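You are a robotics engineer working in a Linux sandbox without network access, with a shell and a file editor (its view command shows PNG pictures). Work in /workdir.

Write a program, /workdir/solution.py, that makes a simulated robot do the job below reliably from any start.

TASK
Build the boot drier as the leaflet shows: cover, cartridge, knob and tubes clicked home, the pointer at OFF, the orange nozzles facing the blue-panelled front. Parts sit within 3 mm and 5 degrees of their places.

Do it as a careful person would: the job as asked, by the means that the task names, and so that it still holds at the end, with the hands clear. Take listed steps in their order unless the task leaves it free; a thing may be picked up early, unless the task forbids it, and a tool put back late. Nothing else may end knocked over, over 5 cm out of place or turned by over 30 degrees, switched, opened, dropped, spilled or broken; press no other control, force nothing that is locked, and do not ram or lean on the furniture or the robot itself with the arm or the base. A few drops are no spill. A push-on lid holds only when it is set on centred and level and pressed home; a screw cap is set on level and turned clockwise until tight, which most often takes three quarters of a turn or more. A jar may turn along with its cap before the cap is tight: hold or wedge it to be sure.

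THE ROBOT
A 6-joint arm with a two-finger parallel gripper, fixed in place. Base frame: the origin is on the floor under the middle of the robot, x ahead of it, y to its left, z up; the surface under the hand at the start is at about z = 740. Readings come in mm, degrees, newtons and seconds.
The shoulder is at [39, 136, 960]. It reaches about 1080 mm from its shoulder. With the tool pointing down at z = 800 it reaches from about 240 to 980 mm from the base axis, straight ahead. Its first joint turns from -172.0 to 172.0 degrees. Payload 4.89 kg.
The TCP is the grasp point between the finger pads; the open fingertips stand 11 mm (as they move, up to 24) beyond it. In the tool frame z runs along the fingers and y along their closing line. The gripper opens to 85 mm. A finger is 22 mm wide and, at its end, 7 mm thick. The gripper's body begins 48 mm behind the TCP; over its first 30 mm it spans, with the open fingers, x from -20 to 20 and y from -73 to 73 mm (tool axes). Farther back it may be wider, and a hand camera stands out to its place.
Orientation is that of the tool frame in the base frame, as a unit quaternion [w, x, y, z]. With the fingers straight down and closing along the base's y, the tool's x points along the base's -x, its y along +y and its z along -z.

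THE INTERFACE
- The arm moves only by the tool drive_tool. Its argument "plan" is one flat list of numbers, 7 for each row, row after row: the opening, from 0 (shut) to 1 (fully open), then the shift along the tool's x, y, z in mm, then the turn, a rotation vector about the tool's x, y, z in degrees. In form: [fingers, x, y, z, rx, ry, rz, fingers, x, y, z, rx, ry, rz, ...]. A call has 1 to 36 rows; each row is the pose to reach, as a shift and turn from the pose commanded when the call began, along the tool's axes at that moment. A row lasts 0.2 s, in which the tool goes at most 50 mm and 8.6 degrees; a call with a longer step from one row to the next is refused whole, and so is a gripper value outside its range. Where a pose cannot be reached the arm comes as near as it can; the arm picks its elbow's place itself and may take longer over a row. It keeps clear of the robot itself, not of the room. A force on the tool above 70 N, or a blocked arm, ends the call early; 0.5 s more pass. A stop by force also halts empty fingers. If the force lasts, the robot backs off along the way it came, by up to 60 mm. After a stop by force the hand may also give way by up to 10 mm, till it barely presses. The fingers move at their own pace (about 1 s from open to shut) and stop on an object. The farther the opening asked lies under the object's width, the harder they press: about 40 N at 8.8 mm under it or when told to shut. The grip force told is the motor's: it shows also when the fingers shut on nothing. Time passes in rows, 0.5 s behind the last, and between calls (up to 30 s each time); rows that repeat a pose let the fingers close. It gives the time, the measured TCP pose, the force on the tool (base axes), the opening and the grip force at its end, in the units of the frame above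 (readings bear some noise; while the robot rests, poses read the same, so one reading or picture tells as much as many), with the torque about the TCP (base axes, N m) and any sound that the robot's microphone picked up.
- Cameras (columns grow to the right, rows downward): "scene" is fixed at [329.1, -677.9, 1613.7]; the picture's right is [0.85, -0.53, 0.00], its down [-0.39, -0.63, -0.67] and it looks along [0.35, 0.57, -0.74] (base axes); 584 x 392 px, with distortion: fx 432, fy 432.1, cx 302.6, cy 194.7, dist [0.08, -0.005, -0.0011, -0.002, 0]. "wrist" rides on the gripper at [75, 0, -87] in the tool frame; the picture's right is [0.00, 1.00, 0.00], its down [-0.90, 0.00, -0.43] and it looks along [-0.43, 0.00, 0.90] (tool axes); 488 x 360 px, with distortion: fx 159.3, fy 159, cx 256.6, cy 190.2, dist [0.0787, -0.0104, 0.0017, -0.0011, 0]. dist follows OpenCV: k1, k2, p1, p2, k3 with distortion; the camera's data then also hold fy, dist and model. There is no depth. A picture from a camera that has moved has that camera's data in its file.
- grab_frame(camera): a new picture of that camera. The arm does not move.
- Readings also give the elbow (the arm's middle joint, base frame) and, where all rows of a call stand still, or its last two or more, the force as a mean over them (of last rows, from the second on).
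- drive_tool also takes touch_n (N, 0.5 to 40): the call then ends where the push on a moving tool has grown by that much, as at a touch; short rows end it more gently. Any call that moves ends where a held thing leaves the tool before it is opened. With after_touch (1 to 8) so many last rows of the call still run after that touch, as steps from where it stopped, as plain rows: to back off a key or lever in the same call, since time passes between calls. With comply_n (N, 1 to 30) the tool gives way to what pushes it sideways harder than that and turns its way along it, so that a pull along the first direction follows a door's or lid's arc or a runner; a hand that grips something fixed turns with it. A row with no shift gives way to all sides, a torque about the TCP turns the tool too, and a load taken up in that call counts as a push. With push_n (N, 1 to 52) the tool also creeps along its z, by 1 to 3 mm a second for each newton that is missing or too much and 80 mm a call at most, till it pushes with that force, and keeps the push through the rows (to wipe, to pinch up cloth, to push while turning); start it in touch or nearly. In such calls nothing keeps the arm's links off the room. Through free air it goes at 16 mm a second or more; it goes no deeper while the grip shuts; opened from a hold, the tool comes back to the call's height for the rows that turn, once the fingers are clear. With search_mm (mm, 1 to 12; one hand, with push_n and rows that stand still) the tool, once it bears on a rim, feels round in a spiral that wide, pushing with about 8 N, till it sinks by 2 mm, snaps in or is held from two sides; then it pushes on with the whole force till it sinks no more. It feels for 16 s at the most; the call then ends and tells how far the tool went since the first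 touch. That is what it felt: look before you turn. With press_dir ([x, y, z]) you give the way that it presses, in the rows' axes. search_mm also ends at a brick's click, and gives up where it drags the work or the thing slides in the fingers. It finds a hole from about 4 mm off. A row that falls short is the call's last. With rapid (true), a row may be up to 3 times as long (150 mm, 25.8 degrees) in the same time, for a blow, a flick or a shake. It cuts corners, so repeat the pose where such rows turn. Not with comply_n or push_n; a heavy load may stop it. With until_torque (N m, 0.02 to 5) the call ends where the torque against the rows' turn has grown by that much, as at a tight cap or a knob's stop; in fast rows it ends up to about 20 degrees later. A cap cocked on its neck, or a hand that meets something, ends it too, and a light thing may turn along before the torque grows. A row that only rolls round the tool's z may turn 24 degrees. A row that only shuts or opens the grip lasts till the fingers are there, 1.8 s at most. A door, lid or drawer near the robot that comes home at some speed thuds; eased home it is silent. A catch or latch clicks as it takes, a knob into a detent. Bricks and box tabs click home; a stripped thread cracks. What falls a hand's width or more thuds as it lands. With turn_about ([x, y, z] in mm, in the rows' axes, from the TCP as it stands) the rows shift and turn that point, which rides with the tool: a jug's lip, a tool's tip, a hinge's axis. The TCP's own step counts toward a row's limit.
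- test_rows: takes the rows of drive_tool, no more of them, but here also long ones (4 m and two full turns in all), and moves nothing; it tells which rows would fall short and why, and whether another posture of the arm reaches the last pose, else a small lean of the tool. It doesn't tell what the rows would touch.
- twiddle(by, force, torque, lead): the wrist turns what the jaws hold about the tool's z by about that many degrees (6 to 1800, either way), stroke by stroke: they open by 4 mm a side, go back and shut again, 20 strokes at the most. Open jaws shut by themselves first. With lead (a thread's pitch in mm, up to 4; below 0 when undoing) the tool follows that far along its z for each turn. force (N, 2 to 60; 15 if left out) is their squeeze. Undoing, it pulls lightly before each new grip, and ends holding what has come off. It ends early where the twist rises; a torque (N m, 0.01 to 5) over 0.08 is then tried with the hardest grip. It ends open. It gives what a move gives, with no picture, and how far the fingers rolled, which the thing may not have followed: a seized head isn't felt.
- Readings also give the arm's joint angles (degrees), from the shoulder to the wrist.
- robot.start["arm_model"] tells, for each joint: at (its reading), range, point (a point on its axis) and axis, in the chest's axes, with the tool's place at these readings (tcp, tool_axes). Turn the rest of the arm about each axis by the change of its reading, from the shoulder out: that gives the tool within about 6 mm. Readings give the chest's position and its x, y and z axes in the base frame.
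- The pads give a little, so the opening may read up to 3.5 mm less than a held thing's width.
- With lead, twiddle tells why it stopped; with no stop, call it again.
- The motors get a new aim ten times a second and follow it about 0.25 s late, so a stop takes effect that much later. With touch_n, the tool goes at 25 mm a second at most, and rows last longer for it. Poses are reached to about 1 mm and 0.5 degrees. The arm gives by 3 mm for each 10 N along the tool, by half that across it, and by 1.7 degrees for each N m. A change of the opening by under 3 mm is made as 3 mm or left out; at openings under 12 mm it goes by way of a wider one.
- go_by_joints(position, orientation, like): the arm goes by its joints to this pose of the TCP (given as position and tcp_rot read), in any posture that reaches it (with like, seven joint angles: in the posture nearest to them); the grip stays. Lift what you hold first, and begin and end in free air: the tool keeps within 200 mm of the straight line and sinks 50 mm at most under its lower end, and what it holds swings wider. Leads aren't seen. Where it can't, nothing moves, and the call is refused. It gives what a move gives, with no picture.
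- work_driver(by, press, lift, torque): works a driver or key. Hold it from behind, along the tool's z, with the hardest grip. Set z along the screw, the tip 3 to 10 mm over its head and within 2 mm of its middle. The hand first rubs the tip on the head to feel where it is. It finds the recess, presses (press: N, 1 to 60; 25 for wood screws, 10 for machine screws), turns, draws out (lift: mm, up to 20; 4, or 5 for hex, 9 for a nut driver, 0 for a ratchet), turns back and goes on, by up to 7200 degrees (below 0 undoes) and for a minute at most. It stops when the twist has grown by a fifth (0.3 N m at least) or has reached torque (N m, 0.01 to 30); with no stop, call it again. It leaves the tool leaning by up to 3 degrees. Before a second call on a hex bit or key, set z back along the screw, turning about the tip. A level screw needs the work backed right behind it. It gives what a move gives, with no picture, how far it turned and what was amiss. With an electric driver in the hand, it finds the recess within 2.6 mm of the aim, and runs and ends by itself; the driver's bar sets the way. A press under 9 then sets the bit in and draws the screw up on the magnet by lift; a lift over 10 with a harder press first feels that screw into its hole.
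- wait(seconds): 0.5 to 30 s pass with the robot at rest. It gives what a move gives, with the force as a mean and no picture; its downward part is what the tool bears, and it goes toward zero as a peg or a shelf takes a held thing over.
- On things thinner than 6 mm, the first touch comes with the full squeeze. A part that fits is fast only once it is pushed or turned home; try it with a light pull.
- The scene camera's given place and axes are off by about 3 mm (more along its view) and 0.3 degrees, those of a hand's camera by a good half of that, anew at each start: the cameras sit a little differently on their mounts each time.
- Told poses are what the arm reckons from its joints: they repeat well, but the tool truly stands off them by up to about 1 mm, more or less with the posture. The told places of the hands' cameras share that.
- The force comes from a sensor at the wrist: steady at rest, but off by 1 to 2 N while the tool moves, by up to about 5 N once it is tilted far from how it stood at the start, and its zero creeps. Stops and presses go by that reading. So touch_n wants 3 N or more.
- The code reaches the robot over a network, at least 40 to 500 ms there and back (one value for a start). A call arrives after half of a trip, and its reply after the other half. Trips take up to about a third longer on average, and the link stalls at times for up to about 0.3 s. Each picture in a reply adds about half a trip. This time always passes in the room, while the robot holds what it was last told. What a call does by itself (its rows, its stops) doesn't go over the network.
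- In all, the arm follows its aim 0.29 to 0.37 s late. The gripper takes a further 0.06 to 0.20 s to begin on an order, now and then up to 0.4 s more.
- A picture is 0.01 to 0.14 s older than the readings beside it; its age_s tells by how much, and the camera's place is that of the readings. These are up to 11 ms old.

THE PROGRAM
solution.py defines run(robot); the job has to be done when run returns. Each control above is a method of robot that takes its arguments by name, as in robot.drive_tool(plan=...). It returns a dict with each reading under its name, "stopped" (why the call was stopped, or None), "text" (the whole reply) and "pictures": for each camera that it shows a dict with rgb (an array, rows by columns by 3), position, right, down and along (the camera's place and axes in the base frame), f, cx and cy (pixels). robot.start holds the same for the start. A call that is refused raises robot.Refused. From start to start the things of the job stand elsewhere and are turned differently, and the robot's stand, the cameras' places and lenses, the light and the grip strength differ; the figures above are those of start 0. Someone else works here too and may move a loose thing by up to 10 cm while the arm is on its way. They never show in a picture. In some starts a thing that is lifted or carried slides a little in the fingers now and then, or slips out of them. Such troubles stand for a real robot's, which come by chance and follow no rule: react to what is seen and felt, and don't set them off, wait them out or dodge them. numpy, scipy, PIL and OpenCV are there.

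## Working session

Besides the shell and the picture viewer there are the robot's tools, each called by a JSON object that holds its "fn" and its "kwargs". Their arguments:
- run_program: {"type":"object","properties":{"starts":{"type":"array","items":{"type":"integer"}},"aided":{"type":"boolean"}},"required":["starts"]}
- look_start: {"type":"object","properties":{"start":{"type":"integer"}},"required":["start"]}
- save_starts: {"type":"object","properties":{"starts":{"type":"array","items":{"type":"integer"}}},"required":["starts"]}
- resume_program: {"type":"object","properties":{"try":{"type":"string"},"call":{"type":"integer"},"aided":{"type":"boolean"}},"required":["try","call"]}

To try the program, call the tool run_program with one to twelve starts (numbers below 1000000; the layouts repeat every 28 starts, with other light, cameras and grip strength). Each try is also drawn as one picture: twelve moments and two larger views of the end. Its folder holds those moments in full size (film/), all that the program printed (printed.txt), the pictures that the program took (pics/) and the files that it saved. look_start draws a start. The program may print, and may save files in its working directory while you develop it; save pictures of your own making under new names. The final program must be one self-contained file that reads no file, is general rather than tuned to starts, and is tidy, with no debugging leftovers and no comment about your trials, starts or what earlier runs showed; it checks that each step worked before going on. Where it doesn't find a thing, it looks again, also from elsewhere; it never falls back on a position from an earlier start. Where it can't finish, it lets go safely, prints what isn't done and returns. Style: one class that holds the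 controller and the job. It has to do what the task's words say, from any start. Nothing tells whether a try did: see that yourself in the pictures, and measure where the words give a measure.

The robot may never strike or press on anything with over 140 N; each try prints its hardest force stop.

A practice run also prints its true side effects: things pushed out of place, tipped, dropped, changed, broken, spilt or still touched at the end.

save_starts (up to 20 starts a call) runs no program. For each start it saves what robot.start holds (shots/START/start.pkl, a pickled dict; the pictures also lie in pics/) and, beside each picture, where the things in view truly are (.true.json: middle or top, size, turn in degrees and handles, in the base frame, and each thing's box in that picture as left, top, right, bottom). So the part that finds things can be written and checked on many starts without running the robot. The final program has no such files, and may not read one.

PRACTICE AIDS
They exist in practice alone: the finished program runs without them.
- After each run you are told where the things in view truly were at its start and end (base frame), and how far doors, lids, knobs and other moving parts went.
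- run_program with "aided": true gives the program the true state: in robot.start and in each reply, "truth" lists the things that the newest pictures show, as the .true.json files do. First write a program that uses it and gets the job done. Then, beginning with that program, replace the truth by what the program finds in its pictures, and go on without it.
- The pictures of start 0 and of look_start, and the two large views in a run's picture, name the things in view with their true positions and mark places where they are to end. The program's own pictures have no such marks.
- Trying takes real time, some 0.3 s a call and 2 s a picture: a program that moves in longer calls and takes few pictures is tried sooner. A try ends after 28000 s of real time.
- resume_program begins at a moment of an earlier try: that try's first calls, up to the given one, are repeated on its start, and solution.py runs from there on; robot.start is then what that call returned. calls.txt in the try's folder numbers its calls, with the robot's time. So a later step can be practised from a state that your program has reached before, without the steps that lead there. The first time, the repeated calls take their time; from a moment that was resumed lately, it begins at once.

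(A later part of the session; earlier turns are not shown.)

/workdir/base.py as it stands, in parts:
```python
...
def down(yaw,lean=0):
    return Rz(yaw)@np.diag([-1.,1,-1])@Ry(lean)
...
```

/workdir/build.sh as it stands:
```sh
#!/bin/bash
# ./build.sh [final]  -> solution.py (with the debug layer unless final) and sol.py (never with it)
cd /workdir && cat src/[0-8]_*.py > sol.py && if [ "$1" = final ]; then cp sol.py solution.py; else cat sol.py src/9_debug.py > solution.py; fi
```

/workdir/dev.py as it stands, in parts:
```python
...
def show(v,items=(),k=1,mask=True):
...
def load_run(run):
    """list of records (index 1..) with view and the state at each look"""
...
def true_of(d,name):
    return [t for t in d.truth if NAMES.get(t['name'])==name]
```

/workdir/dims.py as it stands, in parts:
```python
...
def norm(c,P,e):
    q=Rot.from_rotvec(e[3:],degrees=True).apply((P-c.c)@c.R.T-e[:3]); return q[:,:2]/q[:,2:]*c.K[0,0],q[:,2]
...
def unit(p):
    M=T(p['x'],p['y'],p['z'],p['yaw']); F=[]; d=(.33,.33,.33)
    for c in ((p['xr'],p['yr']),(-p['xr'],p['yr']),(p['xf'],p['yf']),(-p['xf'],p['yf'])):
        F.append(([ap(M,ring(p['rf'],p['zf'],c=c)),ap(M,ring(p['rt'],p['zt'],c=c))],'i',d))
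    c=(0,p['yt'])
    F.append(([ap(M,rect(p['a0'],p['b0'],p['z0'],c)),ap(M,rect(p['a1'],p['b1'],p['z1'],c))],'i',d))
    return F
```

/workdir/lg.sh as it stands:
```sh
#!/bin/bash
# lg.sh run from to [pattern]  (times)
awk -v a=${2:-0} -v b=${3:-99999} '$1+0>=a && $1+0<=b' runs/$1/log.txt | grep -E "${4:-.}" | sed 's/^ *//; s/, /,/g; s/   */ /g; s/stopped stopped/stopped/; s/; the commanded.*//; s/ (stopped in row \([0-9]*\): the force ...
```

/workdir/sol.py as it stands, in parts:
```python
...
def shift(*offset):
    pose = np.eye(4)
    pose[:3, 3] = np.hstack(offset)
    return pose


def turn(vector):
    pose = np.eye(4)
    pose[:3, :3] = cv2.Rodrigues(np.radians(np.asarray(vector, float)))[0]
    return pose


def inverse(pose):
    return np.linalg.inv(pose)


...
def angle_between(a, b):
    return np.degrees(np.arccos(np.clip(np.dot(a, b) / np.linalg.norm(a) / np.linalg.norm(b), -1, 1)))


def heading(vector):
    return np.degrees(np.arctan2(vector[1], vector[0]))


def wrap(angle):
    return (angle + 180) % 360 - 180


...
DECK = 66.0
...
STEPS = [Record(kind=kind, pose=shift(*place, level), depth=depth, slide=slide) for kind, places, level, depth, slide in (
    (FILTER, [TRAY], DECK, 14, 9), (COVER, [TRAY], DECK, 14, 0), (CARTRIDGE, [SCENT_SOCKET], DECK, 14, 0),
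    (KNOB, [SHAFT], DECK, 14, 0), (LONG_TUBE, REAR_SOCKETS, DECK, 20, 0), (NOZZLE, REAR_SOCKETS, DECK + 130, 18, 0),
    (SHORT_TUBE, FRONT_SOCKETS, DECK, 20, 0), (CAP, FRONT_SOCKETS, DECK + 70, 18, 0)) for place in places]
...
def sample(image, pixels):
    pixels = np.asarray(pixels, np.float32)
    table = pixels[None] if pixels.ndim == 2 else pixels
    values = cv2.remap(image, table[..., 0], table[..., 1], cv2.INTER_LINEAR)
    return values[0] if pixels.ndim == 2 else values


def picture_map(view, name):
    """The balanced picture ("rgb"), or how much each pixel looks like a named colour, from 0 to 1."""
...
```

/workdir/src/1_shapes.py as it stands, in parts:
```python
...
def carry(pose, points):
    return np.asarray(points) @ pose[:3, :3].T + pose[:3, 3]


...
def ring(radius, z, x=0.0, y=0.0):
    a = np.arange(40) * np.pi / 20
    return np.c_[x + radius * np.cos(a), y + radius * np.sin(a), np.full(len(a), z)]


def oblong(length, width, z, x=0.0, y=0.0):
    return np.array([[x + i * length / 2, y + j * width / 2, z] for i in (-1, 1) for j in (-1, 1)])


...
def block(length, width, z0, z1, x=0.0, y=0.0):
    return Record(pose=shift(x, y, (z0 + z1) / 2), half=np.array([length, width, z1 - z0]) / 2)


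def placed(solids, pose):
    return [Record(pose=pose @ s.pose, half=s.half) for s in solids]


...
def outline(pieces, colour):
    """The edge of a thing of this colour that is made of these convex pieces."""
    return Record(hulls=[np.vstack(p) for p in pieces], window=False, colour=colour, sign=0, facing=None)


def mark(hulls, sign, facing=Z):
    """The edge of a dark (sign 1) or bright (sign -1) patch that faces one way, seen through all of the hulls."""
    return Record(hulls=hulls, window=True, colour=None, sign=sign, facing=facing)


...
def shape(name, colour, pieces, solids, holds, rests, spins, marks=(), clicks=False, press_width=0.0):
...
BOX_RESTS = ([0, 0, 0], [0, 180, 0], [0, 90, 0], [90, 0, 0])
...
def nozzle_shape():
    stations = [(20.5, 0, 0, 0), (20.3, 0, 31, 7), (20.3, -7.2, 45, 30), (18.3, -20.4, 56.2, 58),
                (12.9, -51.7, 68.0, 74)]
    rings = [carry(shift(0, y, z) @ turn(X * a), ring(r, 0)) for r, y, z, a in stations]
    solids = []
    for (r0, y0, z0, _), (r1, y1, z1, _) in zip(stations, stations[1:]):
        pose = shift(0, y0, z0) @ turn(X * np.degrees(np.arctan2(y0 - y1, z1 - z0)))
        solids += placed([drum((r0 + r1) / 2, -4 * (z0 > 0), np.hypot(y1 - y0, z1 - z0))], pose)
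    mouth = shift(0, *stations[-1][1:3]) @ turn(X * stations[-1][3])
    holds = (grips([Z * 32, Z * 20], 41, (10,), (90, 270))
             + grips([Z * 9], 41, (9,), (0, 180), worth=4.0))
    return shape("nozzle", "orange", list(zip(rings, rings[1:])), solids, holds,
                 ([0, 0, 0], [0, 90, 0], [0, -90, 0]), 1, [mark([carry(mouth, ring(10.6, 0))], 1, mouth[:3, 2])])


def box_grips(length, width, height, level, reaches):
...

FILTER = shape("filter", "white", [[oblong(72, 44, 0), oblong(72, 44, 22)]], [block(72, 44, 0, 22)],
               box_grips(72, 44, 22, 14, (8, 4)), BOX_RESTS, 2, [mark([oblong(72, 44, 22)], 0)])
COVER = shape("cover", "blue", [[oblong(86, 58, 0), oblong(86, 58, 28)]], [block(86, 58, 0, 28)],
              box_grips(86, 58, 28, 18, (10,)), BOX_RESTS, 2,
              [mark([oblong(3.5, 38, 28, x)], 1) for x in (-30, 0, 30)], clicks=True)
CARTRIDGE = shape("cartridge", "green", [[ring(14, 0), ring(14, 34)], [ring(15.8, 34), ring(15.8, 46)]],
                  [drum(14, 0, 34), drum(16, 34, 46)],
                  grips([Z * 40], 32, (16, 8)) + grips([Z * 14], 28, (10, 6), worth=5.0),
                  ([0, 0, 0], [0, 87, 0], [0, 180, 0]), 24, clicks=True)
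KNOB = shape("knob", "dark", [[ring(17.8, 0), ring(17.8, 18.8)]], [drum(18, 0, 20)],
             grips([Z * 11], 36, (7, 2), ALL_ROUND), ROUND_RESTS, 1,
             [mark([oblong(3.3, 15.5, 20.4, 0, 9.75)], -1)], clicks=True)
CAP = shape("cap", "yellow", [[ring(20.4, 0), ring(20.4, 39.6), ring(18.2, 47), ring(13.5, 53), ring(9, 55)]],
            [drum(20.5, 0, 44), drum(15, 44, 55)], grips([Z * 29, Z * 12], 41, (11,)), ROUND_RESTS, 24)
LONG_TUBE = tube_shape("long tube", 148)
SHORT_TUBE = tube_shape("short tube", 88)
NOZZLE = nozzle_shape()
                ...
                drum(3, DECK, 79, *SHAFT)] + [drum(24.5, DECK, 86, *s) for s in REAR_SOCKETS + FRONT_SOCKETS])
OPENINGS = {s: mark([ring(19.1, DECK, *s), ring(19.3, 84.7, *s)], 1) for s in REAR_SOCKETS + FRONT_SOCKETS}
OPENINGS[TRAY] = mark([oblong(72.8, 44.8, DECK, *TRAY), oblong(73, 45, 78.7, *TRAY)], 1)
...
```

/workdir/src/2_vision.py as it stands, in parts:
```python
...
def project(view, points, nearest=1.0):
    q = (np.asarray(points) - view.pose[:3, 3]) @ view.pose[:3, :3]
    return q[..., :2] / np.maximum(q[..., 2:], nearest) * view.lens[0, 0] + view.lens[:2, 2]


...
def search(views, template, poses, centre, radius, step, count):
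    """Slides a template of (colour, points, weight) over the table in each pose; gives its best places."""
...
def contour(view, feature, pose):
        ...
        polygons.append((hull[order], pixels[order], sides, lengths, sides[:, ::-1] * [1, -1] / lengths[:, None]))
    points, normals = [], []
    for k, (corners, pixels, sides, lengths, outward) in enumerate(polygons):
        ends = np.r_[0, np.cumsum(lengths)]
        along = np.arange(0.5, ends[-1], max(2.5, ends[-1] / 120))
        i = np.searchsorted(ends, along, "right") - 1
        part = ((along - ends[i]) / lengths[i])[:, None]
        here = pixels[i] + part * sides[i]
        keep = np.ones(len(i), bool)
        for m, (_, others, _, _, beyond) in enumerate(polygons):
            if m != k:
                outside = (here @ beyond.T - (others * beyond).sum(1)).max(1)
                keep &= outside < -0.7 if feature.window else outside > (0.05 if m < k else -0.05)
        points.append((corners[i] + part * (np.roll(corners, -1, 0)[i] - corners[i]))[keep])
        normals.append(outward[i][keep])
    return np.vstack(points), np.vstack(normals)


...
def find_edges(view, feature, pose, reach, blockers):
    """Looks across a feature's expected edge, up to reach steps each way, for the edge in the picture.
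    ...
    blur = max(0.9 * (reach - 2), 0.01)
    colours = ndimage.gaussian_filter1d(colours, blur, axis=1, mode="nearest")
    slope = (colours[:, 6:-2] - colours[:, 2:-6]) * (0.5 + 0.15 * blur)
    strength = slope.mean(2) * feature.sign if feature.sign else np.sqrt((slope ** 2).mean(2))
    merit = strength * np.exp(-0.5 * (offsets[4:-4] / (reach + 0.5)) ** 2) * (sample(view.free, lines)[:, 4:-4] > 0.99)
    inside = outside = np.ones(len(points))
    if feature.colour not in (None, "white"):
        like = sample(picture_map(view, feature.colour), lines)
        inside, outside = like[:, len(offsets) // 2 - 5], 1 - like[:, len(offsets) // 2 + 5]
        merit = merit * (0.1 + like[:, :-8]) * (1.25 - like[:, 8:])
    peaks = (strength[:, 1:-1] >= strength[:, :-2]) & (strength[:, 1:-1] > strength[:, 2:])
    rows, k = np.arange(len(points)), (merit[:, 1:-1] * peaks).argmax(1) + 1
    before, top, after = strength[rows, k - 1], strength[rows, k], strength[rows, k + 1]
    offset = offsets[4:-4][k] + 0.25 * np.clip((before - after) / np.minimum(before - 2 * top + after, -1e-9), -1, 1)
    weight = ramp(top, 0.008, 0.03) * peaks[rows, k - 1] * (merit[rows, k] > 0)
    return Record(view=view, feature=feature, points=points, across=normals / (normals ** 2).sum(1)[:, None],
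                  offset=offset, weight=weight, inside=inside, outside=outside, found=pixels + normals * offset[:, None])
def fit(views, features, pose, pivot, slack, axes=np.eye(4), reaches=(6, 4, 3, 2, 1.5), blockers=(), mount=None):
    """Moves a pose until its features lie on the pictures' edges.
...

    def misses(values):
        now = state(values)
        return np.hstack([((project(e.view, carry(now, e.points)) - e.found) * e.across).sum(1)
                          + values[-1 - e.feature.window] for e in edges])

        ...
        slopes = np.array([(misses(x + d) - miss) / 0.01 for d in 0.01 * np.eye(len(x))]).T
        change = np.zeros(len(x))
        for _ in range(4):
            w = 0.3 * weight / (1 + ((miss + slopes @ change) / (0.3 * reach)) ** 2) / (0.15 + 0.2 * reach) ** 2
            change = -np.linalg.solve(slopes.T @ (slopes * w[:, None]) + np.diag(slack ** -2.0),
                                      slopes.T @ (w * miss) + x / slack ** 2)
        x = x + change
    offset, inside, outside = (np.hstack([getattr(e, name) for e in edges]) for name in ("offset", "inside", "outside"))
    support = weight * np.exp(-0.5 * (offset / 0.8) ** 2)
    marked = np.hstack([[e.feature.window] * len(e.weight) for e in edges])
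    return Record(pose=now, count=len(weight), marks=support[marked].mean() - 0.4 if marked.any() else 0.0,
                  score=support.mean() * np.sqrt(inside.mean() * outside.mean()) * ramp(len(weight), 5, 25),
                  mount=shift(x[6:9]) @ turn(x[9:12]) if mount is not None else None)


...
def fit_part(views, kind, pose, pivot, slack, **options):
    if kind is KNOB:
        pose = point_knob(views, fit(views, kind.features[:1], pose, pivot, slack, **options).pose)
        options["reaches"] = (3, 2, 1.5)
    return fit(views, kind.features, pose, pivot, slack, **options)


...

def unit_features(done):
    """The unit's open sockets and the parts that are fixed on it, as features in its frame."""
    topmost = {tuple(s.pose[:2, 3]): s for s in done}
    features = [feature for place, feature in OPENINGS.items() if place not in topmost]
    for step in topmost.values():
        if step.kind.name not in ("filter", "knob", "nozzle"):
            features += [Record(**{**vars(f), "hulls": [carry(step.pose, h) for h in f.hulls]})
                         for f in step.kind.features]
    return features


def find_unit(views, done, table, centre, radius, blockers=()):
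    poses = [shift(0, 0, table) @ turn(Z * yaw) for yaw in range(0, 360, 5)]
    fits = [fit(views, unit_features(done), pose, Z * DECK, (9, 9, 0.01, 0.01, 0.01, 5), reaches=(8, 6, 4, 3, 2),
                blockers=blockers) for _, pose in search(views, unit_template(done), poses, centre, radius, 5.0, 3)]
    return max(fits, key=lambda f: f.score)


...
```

View /workdir/tmp/a.png

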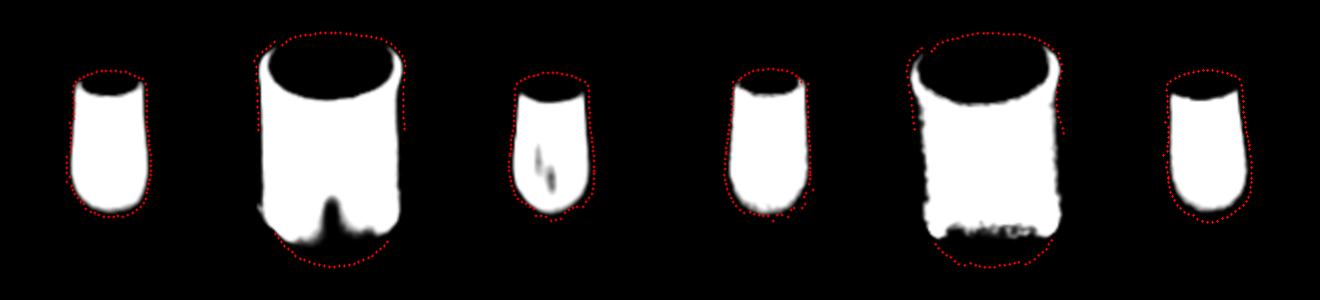

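```bash
cd /workdir && python3 - <<'EOF'
p='src/2_vision.py'; s=open(p).read()
s=s.replace('''        inside, outside = like[:, len(offsets) // 2 - 5], 1 - like[:, len(offsets) // 2 + 5]''','''        inside, outside = like[:, :5].max(1), 1 - like[:, -5]''')
s=s.replace('''    support = weight * np.exp(-0.5 * (offset / 0.8) ** 2)
    marked = np.hstack([[e.feature.window] * len(e.weight) for e in edges])''','''    marked = np.hstack([[e.feature.window] * len(e.weight) for e in edges])
    support = weight * np.exp(-0.5 * ((offset - np.clip(np.where(marked, x[-2], x[-1]), -0.7, 0.7)) / 0.8) ** 2)''')
open(p,'w').write(s)
p='src/1_shapes.py'; s=open(p).read()
s=s.replace('''    stations = [(20.5, 0, 0, 0), (20.3, 0, 31, 7), (20.3, -7.2, 45, 30), (18.3, -20.4, 56.2, 58),
                (12.9, -51.7, 68.0, 74)]''','''    stations = [(20.2, 0, 0, 0), (20.2, 0, 31, 5), (20, -6.5, 45, 30), (17.7, -19, 56.2, 54), (12.8, -51.7, 67.7, 74)]''').replace("ring(10.6, 0)","ring(10.8, 0)")
open(p,'w').write(s)
EOF
./build.sh; cat > t22.py <<'EOF'
from sol import *; from dev import *
import re,sys
K={k.name:k for k in (FILTER,COVER,CARTRIDGE,KNOB,CAP,LONG_TUBE,SHORT_TUBE,NOZZLE)}
out=[]
for run in sys.argv[2:]:
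  g=load_run(run)
  for l in open(f'runs/{run}/log.txt'):
    m=re.search(r'inspect p(\d+) ([a-z ]+) \[',l)
    if not m or not re.search(sys.argv[1],m.group(2)): continue
    d=g(int(m.group(1))); k=K[m.group(2)]
    part=min([p for p in d.loose if p.kind is k],key=lambda p:np.linalg.norm(p.pose[:3,3]-d.tool[:3,3]))
    B=[s for p in d.loose if p is not part for s in placed(p.kind.solids,p.pose)]
    f=fit_part([d.view],k,part.pose,k.middle,(3,3,.2,.1,.1,5),blockers=B)
    e=find_edges(d.view,k.features[0],f.pose,2,B)
    print(run[-3:],m.group(1),k.name,round(f.score,2),'w',e.weight.mean().round(2),'off',np.percentile(e.offset,(10,50,90)).round(1),'in',e.inside.mean().round(2),'out',e.outside.mean().round(2),round(f.marks,2))
    if len(out)<8:
        I=show(d.view,[(k.features,f.pose)],4,False)
        for u in e.found: cv2.circle(I,tuple(np.round(u*4+1.5).astype(int)),1,(0,255,255),-1)
        c=project(d.view,carry(f.pose,k.middle))*4; h=320 if k is CARTRIDGE else 640
        out.append(cv2.resize(cv2.getRectSubPix(I,(h,h),(float(c[0]),float(c[1]))),(320,320),interpolation=cv2.INTER_AREA))
while len(out)%4: out.append(out[0]*0)
cv2.imwrite('tmp/a.png',np.vstack([np.hstack(out[i:i+4]) for i in range(0,len(out),4)]))
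EOF
python3 t22.py 'nozzle|tube|cap' 014_start0 014_start18;  python3 t22.py cartridge 014_start0 014_start18 014_start1 014_start22 | head -9
```

```text
rt0 31 long tube 0.71 w 0.99 off [-2.  -0.5 -0.1] in 1.0 out 0.73 0.45
rt0 35 long tube 0.61 w 0.92 off [-1.8 -0.6  0.1] in 1.0 out 0.86 0.24
rt0 40 nozzle 0.69 w 0.95 off [-1.5 -0.7  0.2] in 0.74 out 1.0 0.54
rt0 43 nozzle 0.6 w 0.98 off [-2.  -1.   0.3] in 0.66 out 1.0 0.46
rt0 46 short tube 0.73 w 0.96 off [-2.  -0.4  0. ] in 1.0 out 0.92 0.45
rt0 49 short tube 0.64 w 0.88 off [-1.5 -0.6  0.9] in 1.0 out 0.7 0.48
rt0 52 cap 0.77 w 0.93 off [-1.3 -0.5  0.3] in 1.0 out 1.0 0.0
rt0 56 cap 0.79 w 1.0 off [-1.2 -0.   0.5] in 1.0 out 1.0 0.0
t18 29 long tube 0.45 w 0.57 off [-2.2 -0.1  0.9] in 1.0 out 0.61 0.45
t18 33 long tube 0.64 w 0.91 off [-1.6 -0.3  0.6] in 0.98 out 0.78 0.33
rt0 19 cartridge 0.74 w 0.95 off [-1.6 -0.7  0. ] in 0.87 out 1.0 0.0
t18 18 cartridge 0.76 w 1.0 off [-1.4 -0.9 -0.2] in 0.79 out 1.0 0.0
rt1 18 cartridge 0.75 w 0.98 off [-1.1 -0.4  0.1] in 0.81 out 0.99 0.0
rt1 22 cartridge 0.71 w 1.0 off [-1.3 -0.5 -0. ] in 0.78 out 1.0 0.0
rt1 24 cartridge 0.81 w 0.99 off [-1.2 -0.6  0. ] in 0.93 out 1.0 0.0
rt1 25 cartridge 0.77 w 0.97 off [-1.3  0.3  0.8] in 0.96 out 1.0 0.0
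t22 18 cartridge 0.66 w 0.91 off [-1.7 -0.8 -0.2] in 0.92 out 1.0 0.0
t22 22 cartridge 0.6 w 0.89 off [-2.  -0.9 -0.1] in 0.91 out 1.0 0.0
t22 26 cartridge 0.61 w 0.8 off [-2.2 -0.9 -0.1] in 0.91 out 1.0 0.0
```

View /workdir/tmp/a.png

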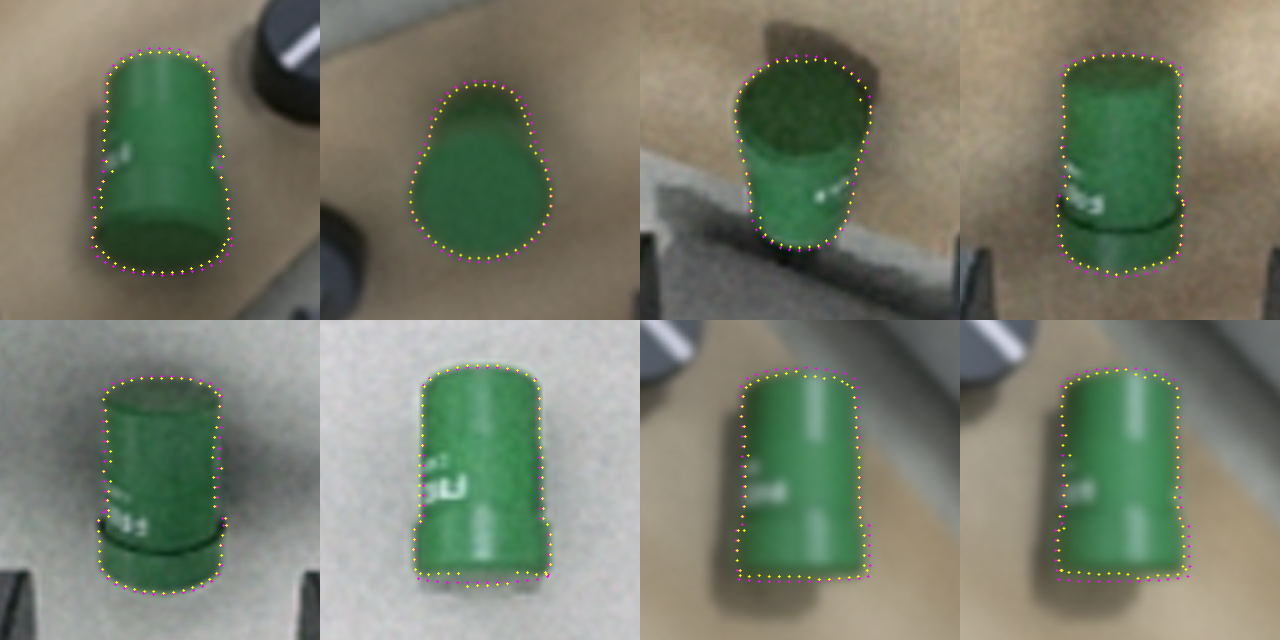

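```bash
cd /workdir && python3 - <<'EOF'
p='src/2_vision.py'; s=open(p).read()
s=s.replace("+ values[-1 - e.feature.window] for e in edges])","+ swell(values, e.feature.window) for e in edges])")
s=s.replace('''    def misses(values):''','''    def swell(values, window):
        return np.where(window, values[-2], values[-1] - 0.35)

    def misses(values):''')
s=s.replace("np.clip(np.where(marked, x[-2], x[-1]), -0.7, 0.7)","np.clip(swell(x, marked), -1, 0.6)")
open(p,'w').write(s)
EOF
./build.sh; cat > t23.py <<'EOF'
# in-hand benchmark: tip error relative to the unit, for first held look of each pick
from sol import *; from dev import *
import re,sys,pickle,os
def cases(runs):
  C=[]
  for run in runs:
    g=load_run(run); last=None
    for l in open(f'runs/{run}/log.txt'):
        if ' plan ' in l: last=None
        m=re.search(r'held p(\d+)',l)
        if not m: continue
        d=g(int(m.group(1)))
        if last is None: last=d.held.in_hand
        d.held.in_hand=last; d.name=run[-3:]+' '+m.group(1); C.append(d)
  return C
def tip_err(d,in_hand,unit):
    k=d.held.kind; P=d.tool@in_hand; prior=d.tool@d.held.in_hand
    T=true_of(d,k.name); U=true_of(d,'unit')
    if not T or not U: return None
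    t=min(T,key=lambda t:np.linalg.norm(carry(P,k.middle)-t['centre']))
    mid=k.middle if k is not NOZZLE else np.array([0,-17.7,40])
    tip=np.array(t['centre'])-prior[:3,:3]@mid
    step=STEPS[d.done]; Ut=shift(*U[0]['centre'][:2],740)@turn(Z*U[0]['yaw'])
    e=(P[:3,3]-tip)-((unit@step.pose)[:3,3]-(Ut@step.pose)[:3,3])
    return np.r_[e@turn(Z*heading(d.tool[:3,1]*1.0)-Z*90)[:3,:3], wrap(heading(P[:,0])-t['yaw']-heading(unit[:,0])+U[0]['yaw']) if k in (KNOB,NOZZLE) else 0]
if __name__=='__main__':
  C=cases(sys.argv[1:]); R=[]
  V={'a':(1.2,.3,3,.5,3,2),'b':(1.2,1,2,.3,.3,2),'c':(1,1,1,.2,.2,1),'d':(.6,1,.6,.2,.2,1)}
  for d in C:
    k=d.held.kind
    if angle_between((d.tool@d.held.in_hand)[:3,2],Z)>30: continue
    B=[s for st in STEPS[:d.done] for s in placed(st.kind.solids,d.unit@st.pose)]+placed(k.solids,d.tool@d.held.in_hand)
    u=fit([d.view],unit_features(STEPS[:d.done]),d.unit,Z*DECK,(2,2,.4,.03,.03,.7),d.unit,blockers=B)
    if u.score<.3: continue
    row=[tip_err(d,d.held.in_hand,u.pose)]; sc=[]
    if row[0] is None: continue
    for n,sl in V.items():
        f=fit_part([d.view],k,d.tool@d.held.in_hand,inverse(d.held.in_hand)[:3,3],sl,axes=d.tool)
        row.append(tip_err(d,inverse(d.tool)@f.pose,u.pose)); sc.append(f.score)
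    R.append(row)
    print(d.name,k.name[:6],f'u{u.score:.2f}',' |'.join(' '.join(f'{x:4.1f}' for x in r[:3+(k in(KNOB,NOZZLE))]) for r in [row[0],row[2],row[3]]),np.round(sc,2))
  R=np.array(R); print(np.sqrt((R**2).mean(0)).round(2)); print(np.abs(R).max(0).round(1))
EOF
python3 t23.py 014_start0 014_start1 014_start18 014_start3 014_start22
```

```text
rt0 13 filter u0.90  1.3 -0.4  0.7 | 0.4 -0.4 -4.0 |-0.0 -0.4 -3.2 [0.77 0.77 0.74 0.72]
rt0 14 filter u0.90  1.9 -0.7  1.1 | 1.2 -1.0 -3.7 | 0.6 -0.2  0.2 [0.69 0.75 0.69 0.69]
rt0 17 cover u0.91  0.4  0.3  0.5 | 0.1 -0.9  0.5 | 0.1 -0.9  0.5 [0.81 0.81 0.81 0.81]
rt0 20 cartri u0.88 -2.8  0.3  0.1 | 0.2 -0.3 -0.3 |-0.9 -0.3  0.2 [0.9  0.91 0.86 0.72]
rt0 21 cartri u0.88 -2.7  0.2  1.1 |-0.2 -0.3  0.9 |-1.3 -0.4  1.8 [0.78 0.74 0.68 0.69]
rt0 25 knob u0.86 -2.0  0.7 -0.7  1.2 |-0.3 -0.5 -0.1  1.7 |-0.3 -0.5 -0.1  1.4 [0.8  0.81 0.81 0.81]
rt0 26 knob u0.79 -3.1  1.0 -0.9  1.3 |-1.2 -0.1 -0.3  1.4 |-1.2 -0.1 -0.3  1.4 [0.85 0.87 0.87 0.87]
rt0 32 long t u0.80 -0.0  0.2  3.5 |-0.6 -0.7  0.4 |-0.9 -0.7  0.9 [0.72 0.73 0.71 0.69]
rt0 36 long t u0.67 -1.8 -0.7  1.1 |-1.2 -0.1  1.7 |-1.1 -0.3  1.7 [0.6  0.54 0.53 0.53]
rt0 37 long t u0.66 -1.0 -0.9  1.1 |-0.6  0.2  1.7 |-0.5 -0.0  1.5 [0.59 0.59 0.58 0.58]
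rt0 38 long t u0.66 -1.3 -0.6  0.3 |-0.9  0.1  1.5 |-0.7 -0.1  1.2 [0.57 0.57 0.57 0.57]
rt0 41 nozzle u0.72 -0.5  0.0  0.1 -0.0 |-1.0  0.6  1.4  0.5 |-1.0  0.5  1.2  0.5 [0.67 0.68 0.67 0.67]
rt0 44 nozzle u0.61 -0.1  0.3  1.7 -0.9 |-0.5  0.9  2.2  0.0 |-0.5  0.9  2.2 -0.0 [0.65 0.65 0.65 0.65]
rt0 47 short  u0.74 -1.3 -0.6  0.8 |-1.2 -0.7  0.1 |-1.3 -0.7  0.2 [0.74 0.73 0.72 0.73]
rt0 50 short  u0.62  1.3 -1.0  0.1 | 1.7 -0.3 -0.9 | 1.6 -0.3 -0.8 [0.75 0.77 0.77 0.76]
rt0 53 cap u0.69 -5.0  0.0  0.3 |-2.2 -0.3  0.2 |-2.7 -0.3  0.5 [0.8  0.79 0.77 0.71]
rt0 54 cap u0.72 -4.8  0.1  0.7 |-2.5 -0.2  1.3 |-2.7 -0.2  1.5 [0.83 0.79 0.79 0.78]
rt0 57 cap u0.52 -2.6 -0.8  0.9 |-1.3 -1.3  0.8 |-1.4 -1.2  0.9 [0.68 0.7  0.7  0.71]
rt0 58 cap u0.41 -1.1 -1.0  1.0 | 0.2 -0.9  0.8 |-0.0 -0.9  1.0 [0.76 0.74 0.74 0.74]
rt0 62 cap u0.41 -1.2 -0.5  0.1 | 0.2 -0.4 -0.2 |-0.0 -0.4  0.0 [0.73 0.73 0.73 0.72]
rt0 66 cap u0.43 -1.6 -0.9  0.6 | 0.1 -0.8  0.8 |-0.0 -0.8  0.9 [0.76 0.75 0.75 0.75]
rt0 70 cap u0.47 -1.1 -1.0  0.7 | 0.1 -0.8  0.7 | 0.0 -0.8  0.8 [0.73 0.73 0.73 0.73]
rt1 13 filter u0.95 -0.9  1.6  0.7 |-0.9  2.5  4.1 | 0.0  2.0  2.7 [0.82 0.69 0.69 0.69]
rt1 16 cover u0.90  0.5 -0.2  0.2 | 0.7 -1.1  0.3 | 0.7 -1.1  0.3 [0.8  0.81 0.81 0.81]
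rt1 26 cartri u0.85  0.5 -0.5  0.9 | 0.8  0.6 -0.2 | 0.4  0.5 -0.2 [0.81 0.78 0.8  0.8 ]
rt1 36 knob u0.55  2.3 -0.1 -2.6  4.0 | 0.8 -1.3 -0.9  6.7 | 0.8 -1.3 -1.0  6.9 [0.69 0.71 0.7  0.7 ]
rt1 39 knob u0.68 -1.9  0.7 -1.9 -0.9 |-0.5  0.9 -0.1  0.2 |-0.2  1.0 -0.5 -0.5 [0.82 0.84 0.85 0.78]
rt1 43 long t u0.84 -0.5  0.8 -0.2 |-1.1  0.4 -0.9 |-1.1  0.5 -0.7 [0.71 0.69 0.7  0.7 ]
rt1 44 long t u0.82  0.5  0.8  0.4 | 0.1  0.6 -0.5 |-0.0  0.8 -0.2 [0.66 0.66 0.66 0.66]
rt1 47 long t u0.80  0.7  0.8 -0.1 | 0.6  1.3 -0.6 | 0.6  1.3 -0.4 [0.71 0.71 0.69 0.69]
rt1 55 nozzle u0.69  0.1  2.5  0.3 -3.1 |-0.8  1.9  1.0 -0.4 |-0.7  1.5  0.2 -0.9 [0.59 0.6  0.56 0.57]
t18 13 filter u0.91 -0.1 -0.4 -0.5 | 0.4  0.8 -3.8 |-0.4  1.0 -0.7 [0.64 0.73 0.64 0.64]
t18 16 cover u0.92 -1.3 -0.3  0.0 |-0.1  0.6  0.1 | 0.0  0.6 -0.1 [0.8  0.79 0.77 0.77]
t18 19 cartri u0.83 -0.9  0.0 -0.5 | 0.6  0.8 -2.1 |-0.0  0.8 -1.4 [0.77 0.83 0.8  0.79]
t18 23 knob u0.70 -2.9 -0.4 -0.7 -3.3 |-0.8  0.8 -0.3 -0.8 |-0.9  0.8 -0.2 -0.5 [0.76 0.78 0.78 0.78]
t18 24 knob u0.70 -2.7  0.5 -0.6 -2.5 |-0.7  1.1 -0.5 -0.3 |-0.8  1.1 -0.3  0.2 [0.75 0.76 0.77 0.76]
t18 30 long t u0.70  2.0 -0.0  0.3 | 1.5  1.0 -1.4 | 1.4  0.8  0.3 [0.59 0.5  0.44 0.45]
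t18 31 long t u0.73  1.9  0.2 -0.8 | 1.6  0.9 -2.3 | 1.4  0.9 -1.7 [0.56 0.48 0.47 0.43]
t18 34 long t u0.75  0.0  0.5  1.1 | 0.3  0.9  1.2 | 0.3  1.1  1.4 [0.53 0.47 0.47 0.47]
t18 35 long t u0.72 -0.2 -0.1  0.5 |-0.1  0.7 -0.4 |-0.0  0.8  0.9 [0.46 0.51 0.46 0.46]
t18 36 long t u0.76  0.2  0.3  1.5 | 0.4  0.1  0.2 | 0.3  0.6  0.8 [0.57 0.56 0.48 0.47]
rt3 13 filter u0.93 -1.1 -0.7 -0.5 |-0.8  1.0 -0.5 |-0.7  1.0 -0.6 [0.64 0.74 0.74 0.74]
rt3 14 filter u0.94 -1.4 -0.5  0.3 |-0.8  1.2  0.4 |-0.7  1.2  0.3 [0.85 0.87 0.87 0.87]
rt3 15 filter u0.93 -1.5 -0.9  0.4 |-1.1  0.8  0.4 |-1.1  0.8  0.4 [0.57 0.76 0.76 0.77]
rt3 18 cover u0.96  0.9 -1.2  5.9 |-1.9 -0.9  4.9 |-2.0 -0.7  4.5 [0.39 0.38 0.39 0.3 ]
t22 13 filter u0.88 -0.7  0.5  0.2 |-1.0 -1.2 -0.7 |-1.1 -1.1 -0.6 [0.7  0.74 0.74 0.74]
t22 16 cover u0.87 -1.4  0.7 -0.1 |-0.2 -0.7 -0.4 |-0.2 -0.7 -0.4 [0.77 0.8  0.79 0.78]
[[1.79 0.73 1.3  1.  ]
 [2.28 0.88 2.13 1.49]
 [0.96 0.9  1.63 1.04]
 [0.99 0.84 1.25 1.06]
 [1.12 0.84 1.16 1.19]]
[[5.  2.5 5.9 4. ]
 [8.1 2.2 9.6 6.8]
 [2.5 2.5 4.9 6.7]
 [2.7 2.  4.5 6.9]
 [3.5 1.8 4.6 6.9]]
```

```bash
cd /workdir && cat > t24.py <<'EOF'
from sol import *; from dev import *
out=[]
for run,i in (('014_start0',12),('014_start0',13),('014_start18',13),('014_start1',13),('014_start1',14),('014_start3',12)):
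    d=load_run(run)(i)
    p=d.tool@d.held.in_hand if d.held else [p for p in d.loose if p.kind is FILTER][0].pose
    p=fit([d.view],FILTER.features,p,FILTER.middle,(2,2,.1,.1,.1,2)).pose
    x,y=np.meshgrid(np.arange(-42,42,.2),np.arange(-28,28,.2)); P=np.dstack([x,y,0*x+22])
    I=sample(picture_map(d.view,'rgb').astype(np.float32),project(d.view,carry(p,P)))
    I=np.clip((I/np.percentile(I,90)-.45)*420,0,255).astype(np.uint8)[...,::-1].copy()
    for u in ((30,30),(390,30),(30,250),(390,250)): cv2.circle(I,u,2,(255,0,255),-1)
    out.append(I)
cv2.imwrite('tmp/a.png',np.vstack([np.hstack(out[:3]),np.hstack(out[3:])]))
EOF
python3 t24.py
```

```text
(no output)
```

View /workdir/tmp/a.png

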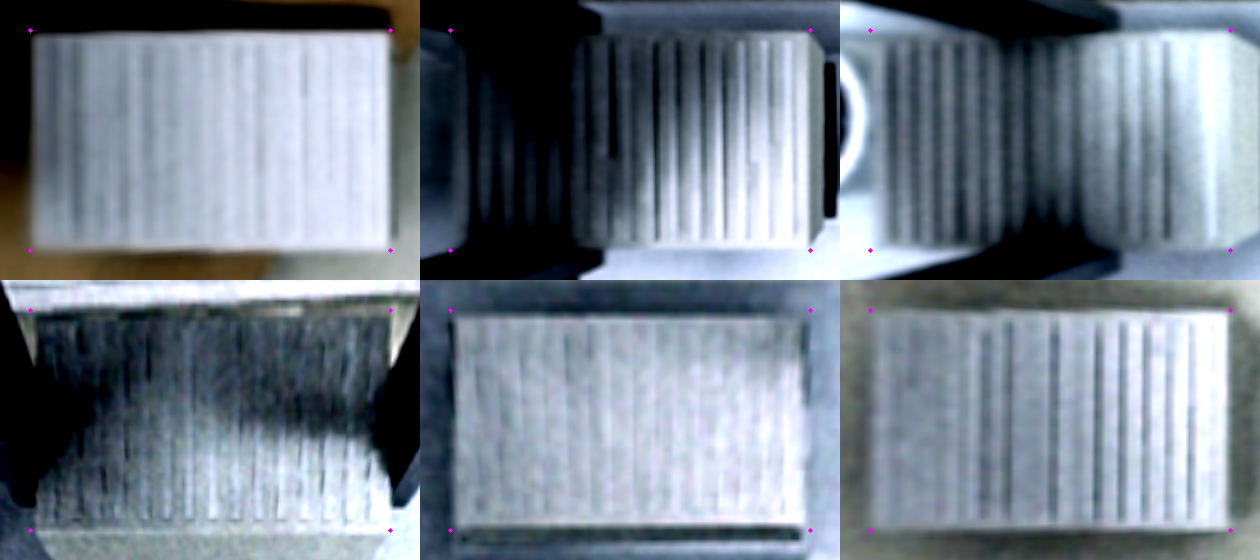

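```bash
cd /workdir && python3 - <<'EOF'
p='src/1_shapes.py'; s=open(p).read()
s=s.replace('''FILTER = shape("filter", "white", [[oblong(72, 44, 0), oblong(72, 44, 22)]], [block(72, 44, 0, 22)],
               box_grips(72, 44, 22, 14, (8, 4)), BOX_RESTS, 2, [mark([oblong(72, 44, 22)], 0)])''','''FILTER = shape("filter", "white", [[oblong(71.6, 43.6, 0), oblong(71.2, 43.2, 22)]], [block(72, 44, 0, 22)],
               box_grips(72, 44, 22, 14, (8, 4)), BOX_RESTS, 2, [mark([oblong(71, 43, 22)], 0)])''')
open(p,'w').write(s)
EOF
./build.sh; cat > t25.py <<'EOF'
from sol import *; from dev import *
import sys
out=[]
for a in sys.argv[1:]:
    run,i=a.split(':'); d=load_run(run)(int(i))
    B=[s for st in STEPS[:d.done] for s in placed(st.kind.solids,d.unit@st.pose)]+(placed(d.held.kind.solids,d.tool@d.held.in_hand) if d.held else [])
    F=unit_features(STEPS[:d.done])
    u=fit([d.view],F,d.unit,Z*DECK,(2,2,.4,.03,.03,.7),d.unit,blockers=B)
    I=show(d.view,[],1,True); I=cv2.resize(I,None,fx=1.15,fy=1.15)
    for f in F:
        e=find_edges(d.view,f,u.pose,2,B)
        if e:
            s=e.weight*np.exp(-.5*((e.offset+.3)/.8)**2); print(f.colour,len(s),s.mean().round(2),e.inside.mean().round(2),e.outside.mean().round(2),end=' | ')
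            for q,w in zip(project(d.view,carry(u.pose,e.points)),s): cv2.circle(I,tuple(np.round(q*1.15).astype(int)),1,(0,255,0) if w>.4 else (0,0,255),-1)
    print(round(u.score,2)); out.append(I)
cv2.imwrite('tmp/a.png',np.vstack([np.hstack(out[i:i+2]) for i in range(0,len(out),2)]))
EOF
python3 t25.py 014_start0:58 014_start1:69 014_start0:44 014_start0:51
```

```text
blue 5 0.19 0.0 1.0 | green 16 0.37 0.55 1.0 | dark 52 0.54 0.91 0.7 | None 19 0.52 1.0 1.0 | 0.41
None 22 0.25 1.0 1.0 | None 28 0.08 1.0 1.0 | blue 52 0.45 0.85 0.6 | None 23 0.34 1.0 1.0 | None 23 0.65 1.0 1.0 | None 23 0.64 1.0 1.0 | green 33 0.24 0.65 0.66 | dark 125 0.23 0.46 0.58 | None 36 0.22 1.0 1.0 | 0.24
None 32 0.99 1.0 1.0 | None 24 0.39 1.0 1.0 | blue 86 0.96 0.99 1.0 | None 24 0.37 1.0 1.0 | None 24 0.15 1.0 1.0 | None 24 0.07 1.0 1.0 | green 50 0.72 0.9 1.0 | dark 26 0.37 0.58 0.94 | 0.61
None 31 0.08 1.0 1.0 | blue 120 0.86 1.0 1.0 | None 27 0.23 1.0 1.0 | None 24 0.17 1.0 1.0 | None 23 0.22 1.0 1.0 | green 97 0.59 0.73 1.0 | 0.61
```

View /workdir/tmp/a.png

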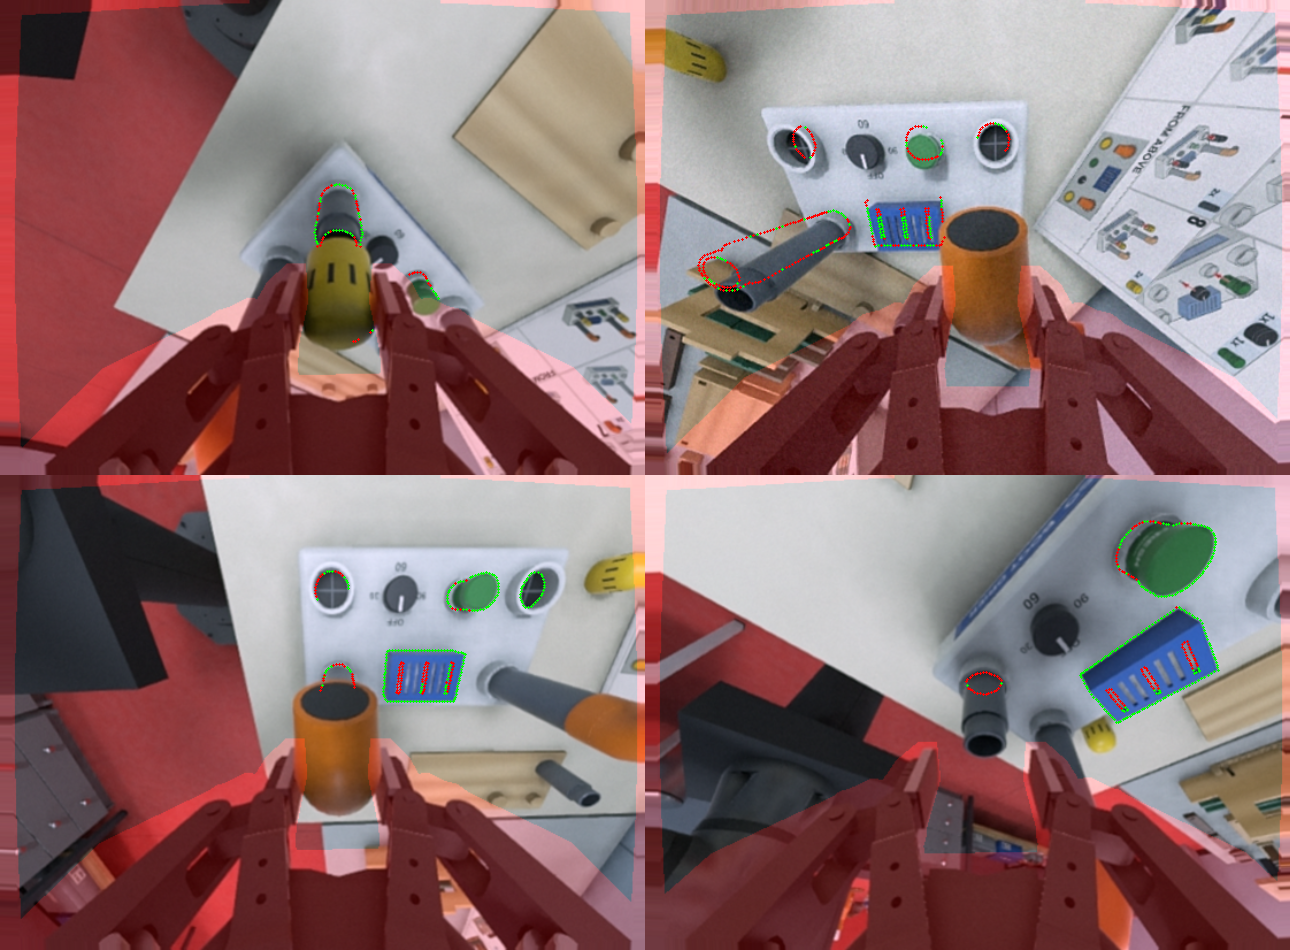

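```bash
cd /workdir && python3 - <<'EOF'
p='src/1_shapes.py'; s=open(p).read()
s=s.replace("window=False, colour=colour, sign=0, facing=None)","window=False, colour=colour, sign=0, facing=None, sunk=-1.0)")
s=s.replace("window=True, colour=None, sign=sign, facing=facing)","window=True, colour=None, sign=sign, facing=facing, sunk=-1.0)")
s=s.replace('''OPENINGS = {s:''','''DECK_EDGE = mark([oblong(299, 183, DECK)], 0)
OPENINGS = {s:''')
open(p,'w').write(s)
p='src/2_vision.py'; s=open(p).read()
s=s.replace('''        keep = np.ones(len(i), bool)
''','''        spots = corners[i] + part * (np.roll(corners, -1, 0)[i] - corners[i])
        keep = spots[:, 2] > feature.sunk
''')
s=s.replace('''        points.append((corners[i] + part * (np.roll(corners, -1, 0)[i] - corners[i]))[keep])''','''        points.append(spots[keep])''')
old=s[s.index('def unit_features'):s.index('def find_unit')]
new='''def seated_features(step, pose=np.eye(4)):
    """The edges that a part shows in its seat, carried to a pose."""
    sunk = pose[2, 3] + (step.depth + 3 if step.kind in (CARTRIDGE, LONG_TUBE, SHORT_TUBE) else -1)
    return [Record(**{**vars(f), "hulls": [carry(pose, hull) for hull in f.hulls], "sunk": sunk})
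            for f in step.kind.features[:1 if step.kind is COVER else None]]


def unit_features(done, begun=()):
    """The unit's deck, its open sockets and the parts that are fixed on it, as features in its frame."""
    topmost = {tuple(s.pose[:2, 3]): s for s in (*done, *begun)}
    features = [DECK_EDGE] + [feature for place, feature in OPENINGS.items() if place not in topmost]
    for step in done:
        if step.kind is not FILTER and step is topmost[tuple(step.pose[:2, 3])]:
            features += seated_features(step, step.pose)[:1 if step.kind in (KNOB, NOZZLE) else None]
        elif step.kind in (LONG_TUBE, SHORT_TUBE):
            features += seated_features(step, step.pose)[:1]
    return features


'''
s=s.replace(old,new)
open(p,'w').write(s)
EOF
./build.sh; cat > t26.py <<'EOF'
# unit tracking benchmark
from sol import *; from dev import *
import sys,re
R=[];O=[]
for run in sys.argv[1:]:
  g=load_run(run); S=[]
  for l in open(f'runs/{run}/log.txt'):
    m=re.search(r'unit p(\d+)',l)
    if not m: continue
    d=g(int(m.group(1))); U=true_of(d,'unit')
    if not U or np.linalg.norm(d.unit[:2,3]-U[0]['centre'][:2])>10 or U[0]['tilt']>0: continue
    B=[s for st in STEPS[:d.done] for s in placed(st.kind.solids,d.unit@st.pose)]+(placed(d.held.kind.solids,d.tool@d.held.in_hand) if d.held else [])+[s for p in d.loose for s in placed(p.kind.solids,p.pose)]
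    F=unit_features(STEPS[:d.done],[] if d.held else [STEPS[d.done]])
    u=fit([d.view],F,d.unit,Z*DECK,(2,2,.4,.03,.03,.7),d.unit,blockers=B)
    bad=fit([d.view],F,shift(15,10,0)@d.unit,Z*DECK,(2,2,.4,.03,.03,.7),d.unit,blockers=B)
    e=find_edges(d.view,DECK_EDGE,u.pose,2,B)
    if e: O.append([np.median(e.offset[m]) if m.any() else np.nan for m in (abs(e.points[:,0])>149,abs(e.points[:,1])>91)]+[e.weight.mean()])
    R.append([*(u.pose[:2,3]-U[0]['centre'][:2]),u.pose[2,3]-740,wrap(heading(u.pose[:,0])-U[0]['yaw'])]); S.append((round(u.score*100),round(bad.score*100)))
  print(run,' '.join(f'{a}/{b}' for a,b in S))
print(np.sqrt(np.mean(np.square(R),0)).round(2),np.nanmedian(O,0).round(2))
EOF
python3 t26.py 014_start0 014_start1 014_start18 014_start22
```

```text
014_start0 72/11 73/14 71/17 74/9 63/15 88/10 83/10 93/17 68/14 71/15 72/13 67/14 70/15 68/16 67/14 77/12 79/13 78/17 74/13 73/13 73/12 80/19 71/19 73/16 73/10 76/10 67/18 69/23 68/13 66/13 69/11 72/12 69/12 64/24 59/22 60/23 57/24 60/26 66/18
014_start1 86/30 68/30 72/22 64/26 85/34 87/51 82/32 81/32 84/32 65/32 66/32 70/32 79/36 75/32 65/36 65/29 70/34
014_start18 79/12 64/11 76/11 65/11 67/17 71/17 68/15 84/6 84/7 80/10 82/10 79/8 81/7 62/23 65/24 70/23 76/15 78/17 78/19 78/16
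014_start22 75/13 60/14 70/10 67/14
[0.53 0.43 0.62 0.28] [-0.87 -0.94  0.57]
```

```bash
cd /workdir && ls runs/014_start0 runs/014_start0/film | head -40 | tr '\n' ' '; head -c 600 runs/014_start0/calls.txt; du -sh runs; df -h . | tail -1
```

```text
runs/014_start0: calls.txt film film.png log.txt pics pics.pkl printed.txt solution.py  runs/014_start0/film: 00_0s.png 01_26s.png 02_88s.png 03_114s.png 04_153s.png 05_196s.png 06_261s.png 07_329s.png 08_415s.png 09_512s.png 10_680s.png 11_812s.png 1 1.6 s drive_tool
2 3.0 s drive_tool
3 3.1 s grab_frame
4 5.2 s drive_tool
5 5.2 s grab_frame
6 7.2 s drive_tool
7 7.3 s grab_frame
8 9.3 s drive_tool
9 9.4 s grab_frame
10 11.8 s drive_tool
11 13.9 s drive_tool
12 13.9 s grab_frame
13 16.5 s drive_tool
14 16.6 s grab_frame
15 19.0 s drive_tool
16 19.1 s grab_frame
17 21.5 s drive_tool
18 21.5 s grab_frame
19 25.9 s drive_tool
20 33.7 s drive_tool
21 33.8 s grab_frame
22 37.6 s drive_tool
23 37.7 s grab_frame
24 41.5 s drive_tool
25 42.8 s drive_tool
26 42.9 s grab_frame
27 74.2 s drive_tool
28 77.2 s drive_tool
29 82.8 s drive_tool
30 82.8 s287M	runs
/dev/vda        252G  1.7G   80G   3% /
```

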